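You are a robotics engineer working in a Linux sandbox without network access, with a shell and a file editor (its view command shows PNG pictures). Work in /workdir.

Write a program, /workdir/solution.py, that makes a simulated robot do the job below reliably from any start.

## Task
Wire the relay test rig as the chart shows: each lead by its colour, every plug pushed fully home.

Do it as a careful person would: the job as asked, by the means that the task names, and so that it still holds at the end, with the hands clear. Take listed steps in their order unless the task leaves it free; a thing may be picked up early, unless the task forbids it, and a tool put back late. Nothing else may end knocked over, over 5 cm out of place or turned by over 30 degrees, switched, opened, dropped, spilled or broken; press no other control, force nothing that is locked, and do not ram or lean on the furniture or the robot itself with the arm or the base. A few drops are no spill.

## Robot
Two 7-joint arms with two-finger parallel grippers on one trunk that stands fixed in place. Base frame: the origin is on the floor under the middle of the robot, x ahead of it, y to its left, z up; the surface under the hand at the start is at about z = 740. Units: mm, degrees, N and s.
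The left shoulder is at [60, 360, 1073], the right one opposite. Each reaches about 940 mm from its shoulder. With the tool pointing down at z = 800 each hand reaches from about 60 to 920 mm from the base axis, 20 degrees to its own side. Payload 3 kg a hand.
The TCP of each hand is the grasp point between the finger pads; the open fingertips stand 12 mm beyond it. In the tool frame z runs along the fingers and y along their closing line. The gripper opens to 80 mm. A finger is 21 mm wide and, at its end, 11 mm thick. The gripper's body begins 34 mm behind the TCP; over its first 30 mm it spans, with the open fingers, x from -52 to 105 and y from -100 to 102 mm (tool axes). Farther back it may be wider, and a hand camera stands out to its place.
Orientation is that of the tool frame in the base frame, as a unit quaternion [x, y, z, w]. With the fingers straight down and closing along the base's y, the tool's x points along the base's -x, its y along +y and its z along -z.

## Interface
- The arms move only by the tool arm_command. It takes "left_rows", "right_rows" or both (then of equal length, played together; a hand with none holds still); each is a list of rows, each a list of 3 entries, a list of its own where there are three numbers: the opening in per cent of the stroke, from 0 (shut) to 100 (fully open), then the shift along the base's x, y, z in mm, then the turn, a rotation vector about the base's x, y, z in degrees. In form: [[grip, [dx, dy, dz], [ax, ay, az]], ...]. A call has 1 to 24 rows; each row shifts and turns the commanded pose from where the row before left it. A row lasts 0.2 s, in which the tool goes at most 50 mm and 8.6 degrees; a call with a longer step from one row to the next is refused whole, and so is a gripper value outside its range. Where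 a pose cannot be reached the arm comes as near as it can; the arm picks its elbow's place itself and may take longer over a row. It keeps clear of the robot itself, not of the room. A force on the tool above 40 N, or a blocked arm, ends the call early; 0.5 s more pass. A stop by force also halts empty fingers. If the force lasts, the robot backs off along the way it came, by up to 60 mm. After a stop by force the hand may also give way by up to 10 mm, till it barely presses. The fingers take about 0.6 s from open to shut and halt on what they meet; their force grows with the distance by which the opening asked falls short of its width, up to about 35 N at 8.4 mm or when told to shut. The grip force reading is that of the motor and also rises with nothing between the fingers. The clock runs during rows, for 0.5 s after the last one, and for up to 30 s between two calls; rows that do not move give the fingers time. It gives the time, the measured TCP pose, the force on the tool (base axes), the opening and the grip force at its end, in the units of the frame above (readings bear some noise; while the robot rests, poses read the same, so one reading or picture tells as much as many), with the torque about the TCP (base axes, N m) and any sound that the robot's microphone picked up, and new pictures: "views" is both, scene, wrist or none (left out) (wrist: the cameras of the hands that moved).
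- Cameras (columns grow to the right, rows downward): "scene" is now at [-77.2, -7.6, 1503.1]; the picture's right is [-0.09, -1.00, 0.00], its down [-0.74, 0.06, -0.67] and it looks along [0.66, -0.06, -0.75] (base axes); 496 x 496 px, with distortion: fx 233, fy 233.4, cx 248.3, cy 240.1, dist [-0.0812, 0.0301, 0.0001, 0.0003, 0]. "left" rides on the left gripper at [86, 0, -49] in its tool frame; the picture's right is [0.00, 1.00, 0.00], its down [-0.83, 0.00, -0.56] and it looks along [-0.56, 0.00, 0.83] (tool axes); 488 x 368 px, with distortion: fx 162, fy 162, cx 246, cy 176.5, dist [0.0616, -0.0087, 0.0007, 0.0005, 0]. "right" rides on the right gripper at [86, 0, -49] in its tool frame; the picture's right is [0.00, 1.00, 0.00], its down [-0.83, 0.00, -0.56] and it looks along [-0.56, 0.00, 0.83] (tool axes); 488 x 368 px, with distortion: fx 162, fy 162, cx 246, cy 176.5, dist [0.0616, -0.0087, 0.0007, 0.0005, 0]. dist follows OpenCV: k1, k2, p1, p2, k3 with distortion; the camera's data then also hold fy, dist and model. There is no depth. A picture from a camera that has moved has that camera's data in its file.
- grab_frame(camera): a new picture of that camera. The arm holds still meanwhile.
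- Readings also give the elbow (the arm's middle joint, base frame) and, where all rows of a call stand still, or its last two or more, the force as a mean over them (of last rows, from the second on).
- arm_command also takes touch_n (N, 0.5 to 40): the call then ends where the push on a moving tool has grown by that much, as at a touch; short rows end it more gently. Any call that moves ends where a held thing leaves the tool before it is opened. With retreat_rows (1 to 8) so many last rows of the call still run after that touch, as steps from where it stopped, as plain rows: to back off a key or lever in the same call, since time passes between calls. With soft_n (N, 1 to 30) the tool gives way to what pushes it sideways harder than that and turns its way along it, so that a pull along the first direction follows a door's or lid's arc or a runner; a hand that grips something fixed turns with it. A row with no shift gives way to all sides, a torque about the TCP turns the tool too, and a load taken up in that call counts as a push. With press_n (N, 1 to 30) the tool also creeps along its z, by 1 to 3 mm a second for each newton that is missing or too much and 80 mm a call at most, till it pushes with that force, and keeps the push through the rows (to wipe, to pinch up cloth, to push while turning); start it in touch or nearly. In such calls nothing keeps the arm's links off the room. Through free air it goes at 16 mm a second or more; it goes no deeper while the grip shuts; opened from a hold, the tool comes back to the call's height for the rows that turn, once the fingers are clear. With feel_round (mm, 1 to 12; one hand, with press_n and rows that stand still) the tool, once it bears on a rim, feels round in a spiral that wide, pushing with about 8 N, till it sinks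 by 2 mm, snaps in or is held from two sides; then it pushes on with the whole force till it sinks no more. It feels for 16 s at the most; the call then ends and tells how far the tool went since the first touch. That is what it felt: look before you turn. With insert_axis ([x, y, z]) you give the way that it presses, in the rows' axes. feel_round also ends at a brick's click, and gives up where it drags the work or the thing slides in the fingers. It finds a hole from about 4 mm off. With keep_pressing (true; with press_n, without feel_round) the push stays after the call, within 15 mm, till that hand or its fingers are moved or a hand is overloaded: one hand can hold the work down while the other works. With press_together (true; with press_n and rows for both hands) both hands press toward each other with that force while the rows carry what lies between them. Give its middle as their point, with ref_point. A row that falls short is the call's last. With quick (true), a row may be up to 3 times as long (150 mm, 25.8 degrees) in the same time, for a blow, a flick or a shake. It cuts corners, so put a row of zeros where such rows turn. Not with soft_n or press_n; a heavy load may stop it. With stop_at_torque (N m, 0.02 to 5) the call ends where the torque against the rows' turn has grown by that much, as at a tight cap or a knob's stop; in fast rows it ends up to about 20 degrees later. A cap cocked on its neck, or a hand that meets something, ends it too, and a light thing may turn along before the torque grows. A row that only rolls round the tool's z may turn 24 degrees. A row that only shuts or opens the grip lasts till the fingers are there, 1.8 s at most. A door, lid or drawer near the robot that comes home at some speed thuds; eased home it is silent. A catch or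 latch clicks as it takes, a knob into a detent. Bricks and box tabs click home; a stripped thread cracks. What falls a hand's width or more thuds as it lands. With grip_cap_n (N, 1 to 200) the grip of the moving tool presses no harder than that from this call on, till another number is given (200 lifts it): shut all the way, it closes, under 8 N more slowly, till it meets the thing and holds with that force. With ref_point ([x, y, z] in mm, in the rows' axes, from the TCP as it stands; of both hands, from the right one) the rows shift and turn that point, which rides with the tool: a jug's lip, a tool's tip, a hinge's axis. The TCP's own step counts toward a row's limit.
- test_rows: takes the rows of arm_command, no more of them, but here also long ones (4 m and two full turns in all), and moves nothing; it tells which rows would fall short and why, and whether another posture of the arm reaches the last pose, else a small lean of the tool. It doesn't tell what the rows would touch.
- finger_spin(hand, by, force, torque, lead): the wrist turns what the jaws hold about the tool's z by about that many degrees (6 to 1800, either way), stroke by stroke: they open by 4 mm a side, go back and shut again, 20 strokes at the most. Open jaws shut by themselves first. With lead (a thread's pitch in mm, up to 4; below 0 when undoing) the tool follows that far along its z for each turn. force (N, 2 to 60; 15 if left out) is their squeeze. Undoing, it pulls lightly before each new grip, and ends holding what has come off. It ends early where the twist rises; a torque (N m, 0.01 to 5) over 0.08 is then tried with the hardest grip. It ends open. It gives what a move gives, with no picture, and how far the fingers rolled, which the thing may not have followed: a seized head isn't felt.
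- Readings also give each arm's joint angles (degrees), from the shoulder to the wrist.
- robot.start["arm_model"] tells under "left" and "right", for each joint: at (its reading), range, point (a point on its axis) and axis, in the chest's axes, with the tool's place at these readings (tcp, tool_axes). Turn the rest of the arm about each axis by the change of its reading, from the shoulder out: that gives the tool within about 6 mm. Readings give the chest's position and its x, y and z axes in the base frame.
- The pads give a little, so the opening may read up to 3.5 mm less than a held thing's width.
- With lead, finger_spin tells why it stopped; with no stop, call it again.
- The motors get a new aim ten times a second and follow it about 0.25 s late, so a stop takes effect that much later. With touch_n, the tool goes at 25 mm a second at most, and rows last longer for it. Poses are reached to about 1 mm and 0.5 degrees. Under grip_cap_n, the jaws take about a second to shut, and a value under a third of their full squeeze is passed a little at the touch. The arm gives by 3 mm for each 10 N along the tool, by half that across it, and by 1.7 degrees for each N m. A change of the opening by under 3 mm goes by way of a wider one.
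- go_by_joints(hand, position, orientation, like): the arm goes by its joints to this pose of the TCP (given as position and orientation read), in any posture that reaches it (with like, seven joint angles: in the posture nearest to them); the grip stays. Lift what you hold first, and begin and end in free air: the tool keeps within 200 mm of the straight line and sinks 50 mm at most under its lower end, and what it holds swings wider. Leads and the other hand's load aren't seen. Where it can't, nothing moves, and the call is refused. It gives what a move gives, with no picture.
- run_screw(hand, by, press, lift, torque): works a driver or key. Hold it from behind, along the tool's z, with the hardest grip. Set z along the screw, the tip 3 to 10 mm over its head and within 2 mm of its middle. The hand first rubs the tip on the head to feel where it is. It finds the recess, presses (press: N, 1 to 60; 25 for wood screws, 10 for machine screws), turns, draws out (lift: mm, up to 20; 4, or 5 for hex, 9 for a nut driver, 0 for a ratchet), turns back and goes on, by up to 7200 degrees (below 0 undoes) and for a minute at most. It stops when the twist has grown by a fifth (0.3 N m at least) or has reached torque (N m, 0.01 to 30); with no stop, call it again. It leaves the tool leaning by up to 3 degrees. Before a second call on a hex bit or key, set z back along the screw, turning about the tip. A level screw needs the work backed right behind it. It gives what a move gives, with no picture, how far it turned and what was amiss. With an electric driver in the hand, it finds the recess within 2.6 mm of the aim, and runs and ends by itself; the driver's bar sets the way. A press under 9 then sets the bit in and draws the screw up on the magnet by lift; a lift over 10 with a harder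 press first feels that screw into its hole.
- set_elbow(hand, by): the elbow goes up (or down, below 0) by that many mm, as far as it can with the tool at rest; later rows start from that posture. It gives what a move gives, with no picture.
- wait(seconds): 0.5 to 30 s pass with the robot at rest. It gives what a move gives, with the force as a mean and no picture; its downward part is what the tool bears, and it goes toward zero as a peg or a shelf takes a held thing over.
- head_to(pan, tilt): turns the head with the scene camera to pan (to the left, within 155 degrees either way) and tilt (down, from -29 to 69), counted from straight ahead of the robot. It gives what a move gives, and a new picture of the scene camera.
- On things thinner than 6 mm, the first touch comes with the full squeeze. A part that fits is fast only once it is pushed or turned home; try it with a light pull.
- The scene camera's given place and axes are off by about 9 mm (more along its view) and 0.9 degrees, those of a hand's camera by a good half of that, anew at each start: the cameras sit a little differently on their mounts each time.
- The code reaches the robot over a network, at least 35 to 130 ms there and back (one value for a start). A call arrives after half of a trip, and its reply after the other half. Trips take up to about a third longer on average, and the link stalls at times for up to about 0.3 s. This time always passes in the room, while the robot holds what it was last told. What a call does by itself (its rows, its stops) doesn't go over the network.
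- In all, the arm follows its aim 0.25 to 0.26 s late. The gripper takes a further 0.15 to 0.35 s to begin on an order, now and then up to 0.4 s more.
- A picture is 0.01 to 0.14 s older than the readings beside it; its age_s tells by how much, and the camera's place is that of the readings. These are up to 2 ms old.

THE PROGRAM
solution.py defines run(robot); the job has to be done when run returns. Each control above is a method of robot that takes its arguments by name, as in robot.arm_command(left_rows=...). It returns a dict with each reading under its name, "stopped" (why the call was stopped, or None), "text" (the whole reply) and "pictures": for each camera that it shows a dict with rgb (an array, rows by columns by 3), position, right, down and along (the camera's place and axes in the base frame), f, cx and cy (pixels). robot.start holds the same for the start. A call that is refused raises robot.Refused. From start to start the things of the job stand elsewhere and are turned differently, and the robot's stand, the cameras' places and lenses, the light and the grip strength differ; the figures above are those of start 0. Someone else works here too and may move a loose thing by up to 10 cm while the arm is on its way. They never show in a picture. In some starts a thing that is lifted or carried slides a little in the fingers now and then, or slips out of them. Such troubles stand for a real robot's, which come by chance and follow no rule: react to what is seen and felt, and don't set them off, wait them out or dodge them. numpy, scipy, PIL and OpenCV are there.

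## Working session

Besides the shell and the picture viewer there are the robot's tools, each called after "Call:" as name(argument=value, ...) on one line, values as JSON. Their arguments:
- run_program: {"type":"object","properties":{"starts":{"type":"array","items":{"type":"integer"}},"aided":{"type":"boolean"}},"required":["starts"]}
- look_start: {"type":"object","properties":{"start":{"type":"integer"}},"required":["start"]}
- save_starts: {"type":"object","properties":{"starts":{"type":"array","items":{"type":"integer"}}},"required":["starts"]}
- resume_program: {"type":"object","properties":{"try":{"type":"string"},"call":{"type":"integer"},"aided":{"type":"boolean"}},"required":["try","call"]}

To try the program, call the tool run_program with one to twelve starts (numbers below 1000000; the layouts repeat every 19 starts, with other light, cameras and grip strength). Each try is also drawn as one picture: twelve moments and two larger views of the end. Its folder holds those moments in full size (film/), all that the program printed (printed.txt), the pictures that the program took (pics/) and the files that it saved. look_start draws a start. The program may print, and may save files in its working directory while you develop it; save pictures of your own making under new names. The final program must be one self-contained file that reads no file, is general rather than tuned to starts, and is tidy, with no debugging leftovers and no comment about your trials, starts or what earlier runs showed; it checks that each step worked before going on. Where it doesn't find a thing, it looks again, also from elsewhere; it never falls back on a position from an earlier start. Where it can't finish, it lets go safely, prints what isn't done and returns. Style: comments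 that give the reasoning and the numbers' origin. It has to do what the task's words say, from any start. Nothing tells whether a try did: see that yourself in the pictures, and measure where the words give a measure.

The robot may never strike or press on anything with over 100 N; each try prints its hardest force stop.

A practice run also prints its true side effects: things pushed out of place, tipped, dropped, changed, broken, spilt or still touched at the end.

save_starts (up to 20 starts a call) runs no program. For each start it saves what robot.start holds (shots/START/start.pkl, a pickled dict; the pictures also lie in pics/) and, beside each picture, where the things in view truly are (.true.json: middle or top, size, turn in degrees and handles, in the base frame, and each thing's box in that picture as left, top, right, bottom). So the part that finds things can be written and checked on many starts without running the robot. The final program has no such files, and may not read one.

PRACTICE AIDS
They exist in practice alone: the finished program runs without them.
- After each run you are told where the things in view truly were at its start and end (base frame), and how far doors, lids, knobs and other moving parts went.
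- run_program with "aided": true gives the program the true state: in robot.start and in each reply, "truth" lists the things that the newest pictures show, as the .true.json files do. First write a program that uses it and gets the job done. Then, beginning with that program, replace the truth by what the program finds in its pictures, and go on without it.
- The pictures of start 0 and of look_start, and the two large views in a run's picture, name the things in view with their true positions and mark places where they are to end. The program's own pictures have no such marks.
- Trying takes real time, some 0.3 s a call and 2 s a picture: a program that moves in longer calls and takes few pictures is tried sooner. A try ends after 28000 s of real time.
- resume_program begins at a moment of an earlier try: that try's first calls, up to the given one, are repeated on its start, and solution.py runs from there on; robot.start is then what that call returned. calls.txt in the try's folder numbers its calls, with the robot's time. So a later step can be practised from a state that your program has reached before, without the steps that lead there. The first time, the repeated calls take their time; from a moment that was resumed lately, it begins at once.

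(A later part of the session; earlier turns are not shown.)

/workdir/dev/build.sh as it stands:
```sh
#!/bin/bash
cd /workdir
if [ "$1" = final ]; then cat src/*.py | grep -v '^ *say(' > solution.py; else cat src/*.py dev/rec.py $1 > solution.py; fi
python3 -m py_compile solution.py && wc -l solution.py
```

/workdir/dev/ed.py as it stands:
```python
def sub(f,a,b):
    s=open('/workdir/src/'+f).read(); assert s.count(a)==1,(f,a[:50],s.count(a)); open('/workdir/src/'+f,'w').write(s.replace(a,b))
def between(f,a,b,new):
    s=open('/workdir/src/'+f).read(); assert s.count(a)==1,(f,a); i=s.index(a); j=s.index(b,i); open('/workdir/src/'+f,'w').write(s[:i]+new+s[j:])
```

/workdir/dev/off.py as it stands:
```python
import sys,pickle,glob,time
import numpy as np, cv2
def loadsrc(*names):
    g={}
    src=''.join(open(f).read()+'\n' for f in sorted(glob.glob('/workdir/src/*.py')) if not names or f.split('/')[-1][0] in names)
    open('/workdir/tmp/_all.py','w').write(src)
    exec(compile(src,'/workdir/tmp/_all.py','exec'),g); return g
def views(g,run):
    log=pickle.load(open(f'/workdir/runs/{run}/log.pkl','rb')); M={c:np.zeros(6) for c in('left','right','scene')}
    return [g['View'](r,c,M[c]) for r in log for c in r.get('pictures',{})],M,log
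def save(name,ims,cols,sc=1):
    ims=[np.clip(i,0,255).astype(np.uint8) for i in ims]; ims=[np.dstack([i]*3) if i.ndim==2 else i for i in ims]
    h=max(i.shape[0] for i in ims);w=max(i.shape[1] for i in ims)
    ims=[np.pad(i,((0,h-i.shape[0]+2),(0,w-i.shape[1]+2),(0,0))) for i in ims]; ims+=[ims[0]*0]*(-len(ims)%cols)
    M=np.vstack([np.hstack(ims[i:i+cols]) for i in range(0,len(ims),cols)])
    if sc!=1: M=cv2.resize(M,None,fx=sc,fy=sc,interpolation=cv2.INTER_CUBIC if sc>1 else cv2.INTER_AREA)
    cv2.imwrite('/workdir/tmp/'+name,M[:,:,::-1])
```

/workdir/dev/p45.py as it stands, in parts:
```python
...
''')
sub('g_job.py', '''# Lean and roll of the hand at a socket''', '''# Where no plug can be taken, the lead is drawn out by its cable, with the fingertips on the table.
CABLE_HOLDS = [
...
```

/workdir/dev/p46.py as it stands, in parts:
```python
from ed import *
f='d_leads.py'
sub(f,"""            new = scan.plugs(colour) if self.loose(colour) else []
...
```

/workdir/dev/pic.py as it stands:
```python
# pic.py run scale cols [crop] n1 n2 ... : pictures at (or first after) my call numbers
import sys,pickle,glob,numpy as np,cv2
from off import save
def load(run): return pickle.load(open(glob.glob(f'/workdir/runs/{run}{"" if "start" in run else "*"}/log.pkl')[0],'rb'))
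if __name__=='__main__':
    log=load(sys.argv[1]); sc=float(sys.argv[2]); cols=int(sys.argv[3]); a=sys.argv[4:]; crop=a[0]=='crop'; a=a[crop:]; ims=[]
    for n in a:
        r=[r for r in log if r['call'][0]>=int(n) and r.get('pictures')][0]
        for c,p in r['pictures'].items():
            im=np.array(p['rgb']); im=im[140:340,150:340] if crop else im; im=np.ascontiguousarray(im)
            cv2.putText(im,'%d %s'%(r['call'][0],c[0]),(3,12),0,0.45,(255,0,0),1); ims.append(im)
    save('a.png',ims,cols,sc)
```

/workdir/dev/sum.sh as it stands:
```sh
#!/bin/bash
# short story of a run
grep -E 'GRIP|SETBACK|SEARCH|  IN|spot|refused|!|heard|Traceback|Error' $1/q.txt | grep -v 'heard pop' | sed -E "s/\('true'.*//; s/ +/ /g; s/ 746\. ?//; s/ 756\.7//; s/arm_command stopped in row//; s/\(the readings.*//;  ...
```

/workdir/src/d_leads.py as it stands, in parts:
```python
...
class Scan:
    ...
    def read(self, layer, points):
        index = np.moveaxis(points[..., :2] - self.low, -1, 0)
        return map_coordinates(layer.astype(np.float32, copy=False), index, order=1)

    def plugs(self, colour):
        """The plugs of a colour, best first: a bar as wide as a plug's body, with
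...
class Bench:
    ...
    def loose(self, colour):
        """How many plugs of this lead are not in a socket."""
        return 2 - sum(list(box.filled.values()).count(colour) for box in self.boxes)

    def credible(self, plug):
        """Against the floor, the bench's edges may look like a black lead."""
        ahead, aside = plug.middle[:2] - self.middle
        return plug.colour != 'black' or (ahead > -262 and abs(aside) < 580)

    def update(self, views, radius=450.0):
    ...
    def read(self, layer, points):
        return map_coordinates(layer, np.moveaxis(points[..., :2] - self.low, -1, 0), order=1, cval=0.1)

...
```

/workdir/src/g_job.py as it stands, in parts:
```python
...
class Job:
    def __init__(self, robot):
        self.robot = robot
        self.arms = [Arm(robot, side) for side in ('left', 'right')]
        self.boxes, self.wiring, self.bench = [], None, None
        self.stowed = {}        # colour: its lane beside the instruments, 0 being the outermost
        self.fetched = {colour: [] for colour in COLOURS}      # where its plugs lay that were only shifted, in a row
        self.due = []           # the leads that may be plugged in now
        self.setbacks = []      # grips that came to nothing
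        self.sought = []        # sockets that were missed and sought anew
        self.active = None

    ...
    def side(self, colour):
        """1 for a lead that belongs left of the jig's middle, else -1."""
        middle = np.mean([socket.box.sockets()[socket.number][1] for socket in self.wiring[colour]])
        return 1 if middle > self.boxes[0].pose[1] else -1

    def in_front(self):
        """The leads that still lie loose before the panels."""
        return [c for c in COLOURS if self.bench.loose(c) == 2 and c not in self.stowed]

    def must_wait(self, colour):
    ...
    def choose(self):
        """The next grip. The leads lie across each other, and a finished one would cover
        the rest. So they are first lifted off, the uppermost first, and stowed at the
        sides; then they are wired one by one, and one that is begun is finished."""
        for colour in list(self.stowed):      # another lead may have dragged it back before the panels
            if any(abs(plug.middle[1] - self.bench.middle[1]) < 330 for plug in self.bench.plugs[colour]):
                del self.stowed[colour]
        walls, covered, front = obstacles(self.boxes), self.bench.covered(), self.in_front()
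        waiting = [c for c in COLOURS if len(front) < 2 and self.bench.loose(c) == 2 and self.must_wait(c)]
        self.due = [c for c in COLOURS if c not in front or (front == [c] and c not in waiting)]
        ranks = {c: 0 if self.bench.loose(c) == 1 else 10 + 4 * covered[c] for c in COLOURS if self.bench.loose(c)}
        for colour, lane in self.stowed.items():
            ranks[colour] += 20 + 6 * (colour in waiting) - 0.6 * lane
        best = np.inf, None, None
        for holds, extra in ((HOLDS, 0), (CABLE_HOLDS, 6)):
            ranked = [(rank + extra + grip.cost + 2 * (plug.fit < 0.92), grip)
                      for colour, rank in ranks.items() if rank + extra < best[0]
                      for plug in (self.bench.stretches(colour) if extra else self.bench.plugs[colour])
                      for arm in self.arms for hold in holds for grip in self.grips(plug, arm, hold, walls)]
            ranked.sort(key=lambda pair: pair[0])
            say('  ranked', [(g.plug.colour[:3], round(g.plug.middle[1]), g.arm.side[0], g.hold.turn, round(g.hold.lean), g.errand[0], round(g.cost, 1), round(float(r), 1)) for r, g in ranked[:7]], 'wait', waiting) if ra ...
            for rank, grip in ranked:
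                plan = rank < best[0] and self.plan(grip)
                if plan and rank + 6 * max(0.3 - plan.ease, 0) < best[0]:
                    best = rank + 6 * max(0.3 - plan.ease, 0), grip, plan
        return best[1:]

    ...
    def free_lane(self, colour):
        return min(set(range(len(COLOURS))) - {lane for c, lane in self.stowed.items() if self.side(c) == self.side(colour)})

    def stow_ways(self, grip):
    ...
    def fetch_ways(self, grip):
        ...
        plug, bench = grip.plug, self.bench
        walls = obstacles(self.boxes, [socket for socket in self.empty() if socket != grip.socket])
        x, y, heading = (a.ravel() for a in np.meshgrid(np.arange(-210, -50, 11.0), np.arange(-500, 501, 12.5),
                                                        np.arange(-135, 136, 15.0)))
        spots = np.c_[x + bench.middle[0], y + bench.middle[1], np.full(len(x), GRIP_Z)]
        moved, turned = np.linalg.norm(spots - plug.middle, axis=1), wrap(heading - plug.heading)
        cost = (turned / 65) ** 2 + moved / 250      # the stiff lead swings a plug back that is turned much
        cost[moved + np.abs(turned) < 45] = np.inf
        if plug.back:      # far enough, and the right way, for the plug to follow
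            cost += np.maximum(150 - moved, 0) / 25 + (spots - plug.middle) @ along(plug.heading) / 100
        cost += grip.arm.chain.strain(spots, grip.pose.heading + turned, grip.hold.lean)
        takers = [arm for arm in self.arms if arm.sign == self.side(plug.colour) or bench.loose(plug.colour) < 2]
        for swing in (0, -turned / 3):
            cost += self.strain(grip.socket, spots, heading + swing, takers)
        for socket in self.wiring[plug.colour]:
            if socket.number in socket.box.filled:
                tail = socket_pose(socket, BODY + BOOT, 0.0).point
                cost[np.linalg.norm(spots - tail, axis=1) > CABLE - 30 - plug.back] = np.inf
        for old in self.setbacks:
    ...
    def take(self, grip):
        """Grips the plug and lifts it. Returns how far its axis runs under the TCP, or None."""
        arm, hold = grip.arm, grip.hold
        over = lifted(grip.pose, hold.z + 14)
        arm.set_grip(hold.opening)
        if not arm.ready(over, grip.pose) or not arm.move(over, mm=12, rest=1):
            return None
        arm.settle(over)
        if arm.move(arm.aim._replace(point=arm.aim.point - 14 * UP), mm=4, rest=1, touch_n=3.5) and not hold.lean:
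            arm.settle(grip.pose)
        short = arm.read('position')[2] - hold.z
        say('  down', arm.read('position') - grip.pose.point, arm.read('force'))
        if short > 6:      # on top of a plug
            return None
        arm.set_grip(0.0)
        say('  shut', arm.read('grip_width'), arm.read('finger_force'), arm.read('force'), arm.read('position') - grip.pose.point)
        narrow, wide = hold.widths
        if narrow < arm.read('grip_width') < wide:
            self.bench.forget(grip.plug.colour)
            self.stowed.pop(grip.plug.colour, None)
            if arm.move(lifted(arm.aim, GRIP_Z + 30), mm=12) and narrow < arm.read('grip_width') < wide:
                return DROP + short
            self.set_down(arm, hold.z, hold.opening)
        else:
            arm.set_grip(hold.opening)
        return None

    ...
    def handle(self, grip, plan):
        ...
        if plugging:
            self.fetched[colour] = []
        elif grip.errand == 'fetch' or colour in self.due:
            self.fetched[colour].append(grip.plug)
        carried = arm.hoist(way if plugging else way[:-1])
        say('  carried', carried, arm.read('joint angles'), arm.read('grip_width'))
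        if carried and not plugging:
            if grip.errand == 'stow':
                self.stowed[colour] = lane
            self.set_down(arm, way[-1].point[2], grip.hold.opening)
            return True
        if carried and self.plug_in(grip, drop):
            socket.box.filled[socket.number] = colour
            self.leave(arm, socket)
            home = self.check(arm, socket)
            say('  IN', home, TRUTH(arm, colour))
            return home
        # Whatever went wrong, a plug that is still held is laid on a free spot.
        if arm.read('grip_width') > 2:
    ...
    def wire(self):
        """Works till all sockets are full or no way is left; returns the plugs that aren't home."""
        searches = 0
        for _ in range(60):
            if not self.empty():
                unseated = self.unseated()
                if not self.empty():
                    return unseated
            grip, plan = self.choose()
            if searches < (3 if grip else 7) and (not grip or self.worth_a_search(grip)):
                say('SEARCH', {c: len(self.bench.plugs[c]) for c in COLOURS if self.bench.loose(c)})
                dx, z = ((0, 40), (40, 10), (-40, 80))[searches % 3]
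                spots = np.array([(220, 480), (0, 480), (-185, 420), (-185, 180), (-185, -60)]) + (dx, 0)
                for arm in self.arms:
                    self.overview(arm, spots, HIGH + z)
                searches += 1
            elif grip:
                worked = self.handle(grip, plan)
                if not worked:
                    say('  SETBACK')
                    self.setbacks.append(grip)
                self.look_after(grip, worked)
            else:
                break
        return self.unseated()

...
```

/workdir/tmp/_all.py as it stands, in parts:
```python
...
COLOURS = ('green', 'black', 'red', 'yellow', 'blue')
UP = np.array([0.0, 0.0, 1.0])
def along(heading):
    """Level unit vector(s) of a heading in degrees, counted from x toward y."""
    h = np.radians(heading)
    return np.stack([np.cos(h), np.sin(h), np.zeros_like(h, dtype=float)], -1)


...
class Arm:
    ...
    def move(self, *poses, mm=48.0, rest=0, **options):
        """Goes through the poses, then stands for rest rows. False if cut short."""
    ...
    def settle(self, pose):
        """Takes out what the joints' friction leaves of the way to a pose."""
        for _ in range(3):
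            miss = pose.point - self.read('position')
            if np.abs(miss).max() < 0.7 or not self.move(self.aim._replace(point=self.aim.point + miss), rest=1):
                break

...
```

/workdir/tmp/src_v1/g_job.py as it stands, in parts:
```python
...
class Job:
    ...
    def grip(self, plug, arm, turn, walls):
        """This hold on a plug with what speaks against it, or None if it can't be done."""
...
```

```bash
cd /workdir; for d in runs/037_start*; do echo $d; dev/sum.sh $d 100; grep -A14 'CABLE [0-9]' $d/q.txt | grep -E 'shut|carried' | cut -c1-100; done
```

```text
runs/037_start256

[48] fetch red [289 103] 90 L 0 44 jig 1 CABLE 57
[81] stow yellow [382 297] 95 R 0 44 jig 4 
[143] fetch green [ 439 -275] -100 L -120 44 jig 0 CABLE 55
[186] fetch green [485 473] -170 L 0 44 jig 0 CABLE 67
[222] stow yellow [ 443 -524] 179 R 0 44 jig 4 
[275] stow blue [ 320 -294] -94 R 0 44 jig 5 
[328] stow red [ 400 -103] 17 L 0 44 jig 1 
[384] fetch yellow [ 232 -313] 0 L 180 44 jig 4  SB
[408] stow green [436 186] -146 L 0 0 jig 0  SB
[437] stow green [441 285] -31 L 0 41 jig 0  SB
[520] stow green [394 214] 37 L 0 44 jig 0 
[572] fetch black [ 469 -143] -80 L -120 44 jig 2 CABLE 64
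[609] stow black [434 370] -116 L 0 44 jig 2 
[660] stow yellow [ 451 -543] -174 R 0 0 jig 4  SB
[695] fetch yellow [ 232 -312] 0 L 180 44 jig 4  SB
[722] stow yellow [ 450 -543] -175 R 0 0 jig 4  SB
[756] fetch yellow [ 232 -311] -1 L 180 44 jig 4  SB
[782] fetch yellow [ 451 -543] -173 R 180 0 jig 4  SB
[813] fetch yellow [ 232 -313] -1 L 180 44 jig 4  SB
[839] SEARCH {'green': 2, 'black': 2, 'red': 2, 'yellow': 1, 'blue': 2}
[882] fetch yellow [ 232 -213] 0 R 180 44 jig 4  SB
[906] fetch yellow [ 231 -311] 0 L 180 44 jig 4  SB
[930] SEARCH {'green': 2, 'black': 2, 'red': 2, 'yellow': 1, 'blue': 2}
[979] fetch yellow [230 323] 1 R 180 44 jig 4  SB
[1000] fetch yellow [ 509 -527] -160 R 0 0 jig 4 CABLE 61
[1035] fetch yellow [ 491 -481] 150 R 180 0 jig 4 CABLE 162
[1072] stow yellow [ 342 -377] 128 R 0 44 jig 4 
[1116] stow yellow [ 459 -493] -179 R 0 0 jig 4 
[1158] stow yellow [ 447 -499] -155 R 0 0 jig 4 
[1198] stow yellow [ 462 -494] 164 R 0 0 jig 4 
[1242] stow yellow [ 444 -500] -164 R 0 0 jig 4 
[1281] stow yellow [ 461 -497] 169 R 0 0 jig 4 
[1323] stow yellow [ 443 -499] -171 R 0 0 jig 4 
[1361] stow yellow [ 461 -520] 170 R 0 44 jig 4 
[1405] stow yellow [ 442 -494] -167 R 0 0 jig 4 
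[1445] stow yellow [ 460 -509] 157 R 0 0 jig 4 
[1490] stow yellow [ 446 -508] -178 R 0 0 jig 4 
[1531] stow yellow [ 459 -503] 160 R 0 0 jig 4 
[1574] stow yellow [ 446 -511] 179 R 0 0 jig 4 
[1616] stow blue [ 363 -358] 119 R 0 44 jig 5 
[1668] stow yellow [ 426 -505] -155 R 0 0 jig 4  SB
[1695] stow yellow [ 426 -505] -155 R 0 0 jig 4  SB
[1723] stow yellow [ 426 -505] -155 R 0 41 jig 4 
[1763] stow yellow [ 442 -507] 179 R 0 0 jig 4  SB
[1793] fetch yellow [ 442 -507] 177 R 180 0 jig 4  SB
[1824] stow yellow [ 442 -507] 177 R 0 0 jig 4  !  3 (right hand): the force on the tool passed its limit at 40 N  SB
[1854] stow yellow [ 442 -507] 177 R 0 44 jig 4  SB
[1886] fetch yellow [ 503 -511] 170 R 0 0 jig 4 CABLE 60
[1922] stow yellow [ 368 -372] 147 R 0 44 jig 4 
[1963] stow yellow [ 455 -503] 164 R 0 0 jig 4  SB
[1994] stow yellow [ 455 -503] 165 R 0 0 jig 4  SB
[2025] fetch yellow [ 503 -509] -170 R 0 0 jig 4 CABLE 48
[2065] stow yellow [ 307 -563] -168 R 0 44 jig 4 
[2109] fetch yellow [ 495 -507] 170 R 180 0 jig 4 CABLE 51
[2145] stow yellow [ 386 -356] 122 R 0 44 jig 4 
[2189] stow yellow [ 454 -504] 168 R 0 44 jig 4  SB
[2219] stow yellow [ 454 -504] 169 R 0 0 jig 4  SB
[2249] stow yellow [ 454 -504] 168 R 0 44 jig 4  SB
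[2281] fetch yellow [ 557 -495] -170 R 0 0 jig 4 CABLE 102 SB
[2314] fetch yellow [ 523 -507] -170 R 0 44 jig 4 CABLE 67
[59]   shut 2.9 20.6 [ 0.5 -0.3 -0.2] [ 0.9 -0.1  0.8]
[64]   carried True [ 40.1  76.2  54.9  62.  -69.2 110.7 -13.3] 2.9
[160]   shut 2.7 20.8 [-0.2 -0.2  0.2] [ 0.8 -1.7  0.9]
[167]   carried True [ -87.7   49.6   66.4  154.6 -135.8   68.3  -46.2] 2.6
[200]   shut 3.2 21.0 [-0.5 -0.1 -0.1] [-0.4 -0.7  0.8]
[203]   carried True [-72.1  43.2  55.9 140.2 -15.1  55.2  46.3] 3.2
[583]   shut 2.6 21.4 [-0.3  0.9  0.1] [ 1.2 -1.3  1. ]
[592]   carried True [ -74.    41.7   64.4  154.4 -128.4   66.3  -37.2] 2.6
[1013]   shut 5.4 21.0 [-1.4  1.1  2.4] [-0.2  0.9  4.6]
[1016]   carried True [-107.6   77.2   75.2  153.3  -97.5   72.1   90.1] 5.3
[1048]   shut 3.3 20.7 [0.3 0.1 0. ] [0.1 0.8 5. ]
[1051]   carried True [-125.6   77.9   75.4  152.7  -97.5   72.7  -63. ] 3.3
[1898]   shut 3.2 21.0 [-0.2 -0.5  0.7] [0.8 0.6 5.2]
[1901]   carried True [-106.3   77.7   75.4  153.8  -97.6   72.4   92. ] 3.2
[2037]   shut 3.2 21.0 [ 0.8 -0.8  0. ] [-1.1 -0.8  5. ]
[2040]   carried True [-125.3   69.1   74.5  154.2  -94.8   64.1  -17.9] 3.2
[2120]   shut 2.9 20.7 [-0.3 -0.1  1. ] [1.2 1.4 5.1]
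[2123]   carried True [-106.7   81.    75.6  153.6  -98.8   75.8  -60.8] 2.9
[2294]   shut 0.2 16.8 [0.3 0.6 0.9] [0.9 1.2 5. ]
[2327]   shut 3.2 21.4 [0.4 0.2 0.6] [-0.7  0.1  0.8]
[2330]   carried True [-90.8  66.5  73.2 140.7 -86.5 105.4   0.7] 3.2
runs/037_start263

[48] fetch red [ 278 -299] -90 L 0 44 jig 1 CABLE 48 SB heard thud, thud, thud
[92] stow green [ 410 -323] -88 L 0 44 jig 0 
[152] fetch blue [ 334 -129] -80 R 0 44 jig 5 CABLE 65
[192] fetch yellow [430 191] 90 R 0 0 jig 4 CABLE 68
[235] stow blue [333 122] -118 R 0 44 jig 5 
[292] stow yellow [ 422 -585] -71 R 0 0 jig 4 
[342] stow yellow [ 234 -306] 180 R 0 44 jig 4  SB
[370] stow yellow [ 450 -496] -180 R 0 0 jig 4  SB
[399] stow yellow [ 450 -496] -180 R 0 44 jig 4 
[447] fetch black [ 450 -219] -90 L -120 44 jig 2 CABLE 100
[489] stow black [421 343] -116 L 0 44 jig 2  !  19 (left hand): the held thing L the tool; the commanded pose is now the measured one [] heard thud SB
[520] fetch black [277 293] -119 R 180 44 jig 2 
[560] stow black [320 314] -114 L 0 50 jig 2 
[622] stow yellow [ 450 -498] 174 R 0 0 jig 4  SB
[655] stow yellow [ 448 -495] 172 R 0 44 jig 4 
[708] SEARCH {'green': 2, 'black': 2, 'red': 0, 'yellow': 2, 'blue': 2}
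[750] SEARCH {'green': 2, 'black': 2, 'red': 0, 'yellow': 2, 'blue': 2}
[799] SEARCH {'green': 2, 'black': 2, 'red': 0, 'yellow': 2, 'blue': 2}
[839] plug yellow [ 891 -534] -34 R 0 44 jig 4  IN True 
[908] fetch yellow [ 330 -343] -70 R 60 44 meter 2 CABLE 77
[942] plug yellow [283 121] -129 R 0 44 meter 2  IN True  Traceback (most recent call last):
[61]   shut 2.7 20.9 [-0.4 -0.3  0. ] [ 1.2 -0.5  0.6]
[63]   carried False [  23.1   62.4   42.6   98.1 -133.     3.8 -101.7] 2.7
[170]   shut 2.5 20.6 [-1.7 -0.2  3.7] [-0.6  0.7  0.8]
[175]   carried True [ 43.6  79.3  54.3  52.1 -60.7 114.4  -3.5] 2.4
[204]   shut 3.3 20.9 [ 0.   0.7 -0.3] [ 0.6 -1.3  1.1]
[214]   carried True [-120.8   81.8   75.7  149.1  -98.2   75.3  -72.8] 3.0
[464]   shut 2.7 20.9 [0.  0.4 0.3] [-0.5  1.1  1.1]
[472]   carried True [ -74.2   40.9   62.9  153.8 -130.2   63.7  -38. ] 2.5
[920]   shut 2.6 21.1 [-0.5  0.2  0.4] [ 0.2 -1.6  0.9]
[925]   carried True [ 17.9  81.9  73.5  71.1 -47.5 110.4  43.4] 2.6
runs/037_start279

[60] fetch yellow [ 624 -161] -90 R 0 44 jig 4 CABLE 66
[94] stow red [483 245] 93 L 0 44 jig 1 
[148] fetch green [610 71] 90 L 0 44 jig 0 CABLE 79 SB
[179] fetch black [ 696 -145] -80 L -60 44 jig 2 CABLE 54
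[213] stow black [584 441] -17 L 0 0 jig 2 
[259] stow blue [542 -98] -101 R 0 44 jig 5 
[310] stow green [609 150] 92 L 0 44 jig 0 
[363] plug yellow [575 92] -17 R 0 44 jig 4  IN True 
[419] fetch yellow [ 574 -309] -90 R 0 44 meter 2 CABLE 73
[447] plug yellow [537 72] -74 R 0 44 meter 2  IN True  Traceback (most recent call last):
[71]   shut 1.8 42.7 [-0.1  0.  -0.5] [-0.1  0.9  0.8]
[76]   carried True [ 20.2  85.3  70.4  63.1 -95.2 115.  -26.2] 1.8
[161]   shut 0.6 42.8 [0.5 0.7 0.3] [0.5 0.5 0.9]
[190]   shut 2.0 42.8 [-0.1 -0.9  2.1] [ 0.4 -0.2  0.8]
[196]   carried True [ -98.3   66.2   57.6  134.9 -150.8   13.5 -112.8] 1.4
[431]   shut 1.6 42.9 [-0.2 -0.4 -0.2] [0.3 1.2 0.7]
[436]   carried True [ 22.8  76.3  65.4  68.4 -92.3 110.1 -35.8] 1.6
```

```bash
cd /workdir && dev/q 037_start263 48 92 'hidden' 200 | head -30; echo; dev/q 037_start256 120 145 'hidden' 260; dev/q 037_start256 384 408 'hidden|ranked' 200; cd dev; python3 pic.py 037_start256 1 3 130 133 136 395 398 402
```

```text
[48] {'green': [('supply', 0), ('jig', 0)], 'black': [('supply', 1), ('jig', 2)], 'red': [('supply', 2), ('jig', 1)], 'yellow': [('jig', 4), ('meter', 2)], 'blue': [('jig', 5), ('meter', 1)]}
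[48] ranked [] wait []
[48] ranked [('red', -299, 'l', 0, 44, 'f', 1.7, 17.7), ('red', -299, 'l', 0, 0, 'f', 1.8, 17.8), ('red', -299, 'l', 180, 0, 'f', 1.8, 17.8), ('blu', -139, 'r', 0, 44, 'f', 1.9, 17.9), ('blu', -139, '
[48] way fetch red left [4.5] (([342.4, 473.6, 755.2]), 270.0, 44.0)
[48] 102 GRIP fetch red [ 278. -299. 746.] -90 left 0 44 jig 1 CABLE 48
[51] sighted [(([ 276., -275., 746.]), -90, 1.0)] 1.9
[54] sighted [(([ 276., -273., 746.]), -90, 1.0), (([ 278., -241., 746.]), -100, 1.0)] 1.9
[54] way fetch red left [4.6] (([342.4, 473.6, 755.2]), 270.0, 44.0)
[60] down [ 1.2 -0.5 0.7] [0.1 0.2 0.4]
[61] shut 2.7 20.9 [-0.4 -0.3 0. ] [ 1.2 -0.5 0.6]
[63] ? row 7 (row 7: the arm would meet the robot's body; short by 0.0 mm and 7.0 degrees; another posture of the arm reaches the
[63] carried False [ 23.1 62.4 42.6 98.1 -133. 3.8 -101.7] 2.7
[63] way fetch red left [4.5] (([342.4, 473.6, 755.2]), 270.0, 44.0)
[76] SETBACK
[79] heard thud, thud, thud
[92] ranked [('gre', -323, 'l', 0, 44, 's', 0.0, 10.0), ('blu', -194, 'r', 0, 44, 's', 0.1, 10.1), ('gre', -323, 'l', 0, 50, 's', 0.2, 10.2), ('gre', -323, 'l', 0, 41, 's', 0.2, 10.2), ('blu', -194, '
[92] way stow green left [7.3] (([880.4, 508.6, 756.7]), 35, 44.0)
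[92] 167 GRIP stow green [ 410. -323.2 746. ] -88 left 0 44 jig 0 

[124] carried True [ -43.8 82.1 52.6 62.8 -113.3 39.1 -102. ] 13.4
[143] ranked [] wait []
[143] ranked [('gre', -275, 'l', -120, 44, 'f', 2.2, 18.2), ('gre', -275, 'l', -60, 44, 'f', 2.2, 18.2), ('bla', -141, 'l', -120, 44, 'f', 2.2, 18.2), ('bla', -141, 'l', -60, 44, 'f', 2.2, 18.2), ('bla', 187, 'l', 60, 44, 'f', 2.3, 18.3), ('gre', -249, 'l', -1
[143] way fetch green left [7.2] (([471.1, 467.9, 755.2]), 45.0, 44.0)
[143] 166 GRIP fetch green [ 439. -275. 746.] -100 left -120 44 jig 0 CABLE 55
[384] way stow green left [-10. -10. -10. -10. -10. -10. -10. -10. -10. -10.] None
[384] way stow green left [-10. -10. -10. -10. -10. -10. -10. -10. -10. -10.] None
[384] way stow green left [ -0.9 -10. -0.9 -10. -0.9 -10. -0.9 -10. -0.9 -10. ] (([877.1, 467.9, 756.7]), 35, 44.0)
[384] way fetch yellow left [10.] (([317.1, -82.1, 756.7]), 164.9, 44.0)
[384] 678 GRIP fetch yellow [ 232.4 -313.4 746. ] 0 left 180 44 jig 4 
[384] jump [ 232.4 -313.4 970. ] 180.0 [ 20.8 51.1 64.3 95. -65.8 80.1 -47.7] -0.2 1.0
[392] sighted [] None
[392] SETBACK
[408] way stow green left [-10. -10. -10. -10. -10. -10. -10. -10. -10. -10.] None
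[408] way stow green left [-10. -10. -10. -10. -10. -10. -10. -10. -10. -10.] None
[408] way stow green left [ -0.9 -10. -0.9 -10. -0.9 -10. -0.9 -10. -0.9 -10. ] (([877.1, 467.9, 756.7]), 35, 44.0)
[408] way stow green left [5.6] (([877.1, 467.9, 770.7]), 35, 44.0)
[408] 737 GRIP stow green [436.6 186.1 746. ] -146 left 0 0 jig 0 
```

View /workdir/tmp/a.png

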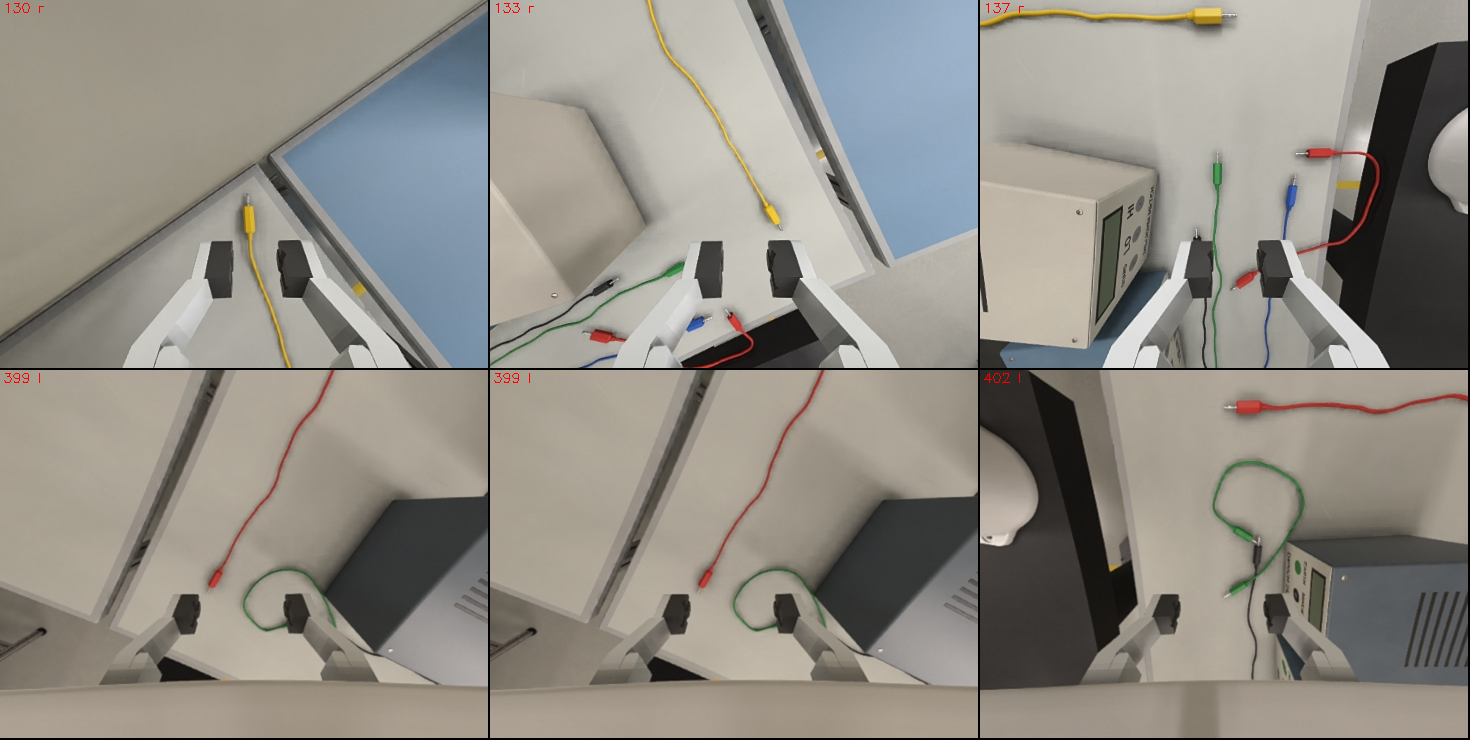

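```bash
cd /workdir && dev/q 037_start256 660 695 'hidden|ranked' 200 | head -14; echo; dev/q 037_start256 1824 1854 'hidden|ranked' 200 | head -14; echo;  dev/q 037_start263 370 399 'hidden|ranked' 200 | head -14;  echo; dev/q 037_start256 408 470 'hidden|ranked|way' 200 | head -24; cd dev; python3 pic.py 037_start256 1 3 664 668 1116 1830 1835 1160
```

```text
[660] way stow yellow right [7.1] (([ 877.1, -532.1, 770.7]), -35, 44.0)
[660] 589 GRIP stow yellow [ 451. -543.8 746. ] -174 right 0 0 jig 4 
[668] sighted [(([ 451.8, -540.7, 746. ]), -169, 1.2)] 7.2
[671] sighted [(([ 452.9, -540.1, 746. ]), -169, 1.2)] 6.9
[671] way stow yellow right [8.] (([ 877.1, -532.1, 770.7]), -35, 44.0)
[676] down [-0.2 -1.1 8.7] [-0.6 -0.2 1.8]
[676] SETBACK
[695] way fetch yellow left [-1.2 -1.2 -1.2 -1.2 -1.2 -1.2 -1.2 -1.2 -1.2 -1.2] None
[695] way fetch yellow left [-1.2 -1.2 -1.2 -1.2 -1.2 -1.2 -1.2 -1.2 -1.2 -1.2] None
[695] way fetch yellow left [10.] (([317.1, -82.1, 756.7]), 164.9, 44.0)
[695] 1186 GRIP fetch yellow [ 232.5 -312. 746. ] 0 left 180 44 jig 4 

[1824] way fetch yellow left [-1.2 -1.2 -1.2 -1.2 -1.2 -1.2 -1.2 -1.2 -1.2 -1.2] None
[1824] way fetch yellow left [-1.2 -1.2 -1.2 -1.2 -1.2 -1.2 -1.2 -1.2 -1.2 -1.2] None
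[1824] way stow yellow right [10.] (([ 877.1, -532.1, 770.7]), -35, 44.0)
[1824] 3158 GRIP stow yellow [ 442.3 -507. 746. ] 177 right 0 0 jig 4 
[1829] sighted [(([ 444.4, -508.4, 746. ]), 178, 1.2)] 9.6
[1832] sighted [(([ 445.7, -507.9, 746. ]), 179, 1.2)] 9.6
[1832] way stow yellow right [10.] (([ 877.1, -532.1, 770.7]), -35, 44.0)
[1836] ! arm_command stopped in row 3 (right hand): the force on the tool passed its limit at 40 N (the readings are from after the []
[1836] down [-0.1 0.2 8.7] [ 0.1 -0.4 1.3]
[1836] SETBACK
[1854] way fetch yellow left [-1.3 -1.3 -1.3 -1.3 -1.3 -1.3 -1.3 -1.3 -1.3 -1.3] None
[1854] way fetch yellow left [-1.3 -1.3 -1.3 -1.3 -1.3 -1.3 -1.3 -1.3 -1.3 -1.3] None
[1854] way stow yellow right [8.6] (([ 877.1, -532.1, 756.7]), -35, 44.0)
[1854] 3208 GRIP stow yellow [ 442.5 -507.3 746. ] 177 right 0 44 jig 4 

[370] way stow yellow right [10.] (([ 880.4, -526.4, 770.7]), -35, 44.0)
[370] 627 GRIP stow yellow [ 450.3 -496.6 746. ] -180 right 0 0 jig 4 
[375] sighted [(([ 452.7, -497.2, 746. ]), -180, 1.2)] 2.8
[378] sighted [(([ 453.4, -497. , 746. ]), -180, 1.2)] 2.3
[378] way stow yellow right [8.7] (([ 880.4, -526.4, 770.7]), -35, 44.0)
[381] down [1.8 0.4 6.4] [ 0.1 -0.3 0.1]
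[381] SETBACK
[399] way stow yellow right [8.7] (([ 880.4, -526.4, 756.7]), -35, 44.0)
[399] 672 GRIP stow yellow [ 450.2 -496.8 746. ] -180 right 0 44 jig 4 

[408] 737 GRIP stow green [436.6 186.1 746. ] -146 left 0 0 jig 0 
[414] sighted [(([437.5, 186.4, 746. ]), -146, 1.2)] 2.6
[420] SETBACK
[437] 806 GRIP stow green [441. 285.2 746. ] -31 left 0 41 jig 0 
[437] travel -0.0 [430.7 291.5 890. ] -31.2
[452] sighted [(([441. , 285.7, 746. ]), -32, 1.1)] 0.8
[465] sighted [(([440.6, 285.7, 746. ]), -32, 1.2)] 1.3
```

View /workdir/tmp/a.png

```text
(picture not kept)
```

```bash
cd /workdir/dev && cat > p47.py <<'EOF'
from ed import *
f='d_leads.py'
sub(f,"""        \"\"\"Against the floor, the bench's edges may look like a black lead.\"\"\"
        ahead, aside = plug.middle[:2] - self.middle
        return plug.colour != 'black' or (ahead > -262 and abs(aside) < 580)
""","""        \"\"\"Past the bench's edges, dark gaps and the floor's yellow tape may look like a lead.\"\"\"
        ahead, aside = plug.middle[:2] - self.middle
        return plug.colour not in ('black', 'yellow') or (ahead > -262 and abs(aside) < 585)
""")
f='g_job.py'
sub(f,"""        self.fetched = {colour""","""        self.stowings = Counter()
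        self.fetched = {colour""")
sub(f,"""        \"\"\"The leads that still lie loose before the panels.\"\"\"
        return [c for c in COLOURS if self.bench.loose(c) == 2 and c not in self.stowed]
""","""        \"\"\"The leads that lie loose before the panels. A stowed one that
        another has dragged back there counts among them again, but only once.\"\"\"
        strayed = [c for c in self.stowed if self.stowings[c] < 2
                   and any(abs(plug.middle[1] - self.bench.middle[1]) < 330 for plug in self.bench.plugs[c])]
        return [c for c in COLOURS if self.bench.loose(c) == 2 and (c not in self.stowed or c in strayed)]
""")
between(f,"        for colour in list(self.stowed):      # another lead","        walls, covered, front","")
sub(f,"""            ranks[colour] += 20 + 6 * (colour in waiting) - 0.6 * lane
""","""            if colour not in front:
                ranks[colour] += 20 + 6 * (colour in waiting) - 0.6 * lane
""")
sub(f,"""        return min(set(range(len(COLOURS))) - {lane for c, lane in self.stowed.items() if self.side(c) == self.side(colour)})
""","""        taken = {lane for c, lane in self.stowed.items() if c != colour and self.side(c) == self.side(colour)}
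        return min(set(range(len(COLOURS))) - taken)
""")
sub(f,"""                self.stowed[colour] = lane
""","""                self.stowed[colour] = lane
                self.stowings[colour] += 1
""")
sub(f,"""        if plug.back:      # far enough, and the right way, for the plug to follow
            cost += np.maximum(150 - moved, 0) / 25 + (spots - plug.middle) @ along(plug.heading) / 100
""","""        if plug.back:      # the right way and just far enough for the plug to follow, with no loop over the bench's edge
            cost += np.abs(moved - 130) / 30 + np.maximum((spots - plug.middle) @ along(plug.heading), 0) / 50
            cost += np.abs(x + 130) / 40
""")
sub(f,"""        if arm.move(arm.aim._replace(point=arm.aim.point - 14 * UP), mm=4, rest=1, touch_n=3.5) and not hold.lean:
            arm.settle(grip.pose)
""","""        free = arm.move(arm.aim._replace(point=arm.aim.point - 14 * UP), mm=4, rest=1, touch_n=3.5)
        if free and not hold.lean and arm.read('position')[2] < hold.z + 3:
            arm.settle(grip.pose)
""")
EOF
python3 p47.py && python3 t44.py 035_start279 290 339 | tail -3 | cut -c1-300; grep -h '  down' ../runs/03[45]_start*/q.txt | awk -F'[][]' '{split($4,a," "); print int(a[3]+10.5)-10}' | sort -n | uniq -c | tr '\n' ';'
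```

```text
  ranked [('blu', -478, 'r', 0, 41, 's', 0.2, 10.2), ('blu', -478, 'r', 0, 0, 's', 0.2, 10.2), ('blu', -478, 'r', 0, 44, 's', 0.3, 10.3), ('gre', 187, 'l', 0, 0, 's', 0.3, 10.3), ('gre', 187, 'l', 0, 41, 's', 0.4, 10.4), ('blu', -478, 'r', 180, 44, 'f', 1.3, 11.3), ('blu', -478, 'r', 0, 41, 'f', 1.4
  way stow blue right [8.85] (array([ 890.47, -565.87,  756.7 ]), -35, 44.0)
2.3s (Plug(colour='blue', middle=array([ 547.84, -478.12,  746.  ]), heading=-123.22624895149885, fit=1.2294513, back=0.0), Hold(turn=0, lean=41.0, opening=22.0, offset=-12.0, z=756.7, widths=(11.3, 15.0)), 'stow', 0.25, Pose(point=array([ 890.47, -565.87,  756.7 ]), heading=-35, lean=44.0, roll=0.0
     60 -1;    181 0;     89 1;      5 2;      1 3;
```

```bash
cd /workdir && sed -i 's/for _ in range(60):/for _ in range(45):      # the job takes 15 errands when all goes well/' src/g_job.py && cp -r src tmp/src_v4e && dev/build.sh
```

```text
1898 solution.py
```

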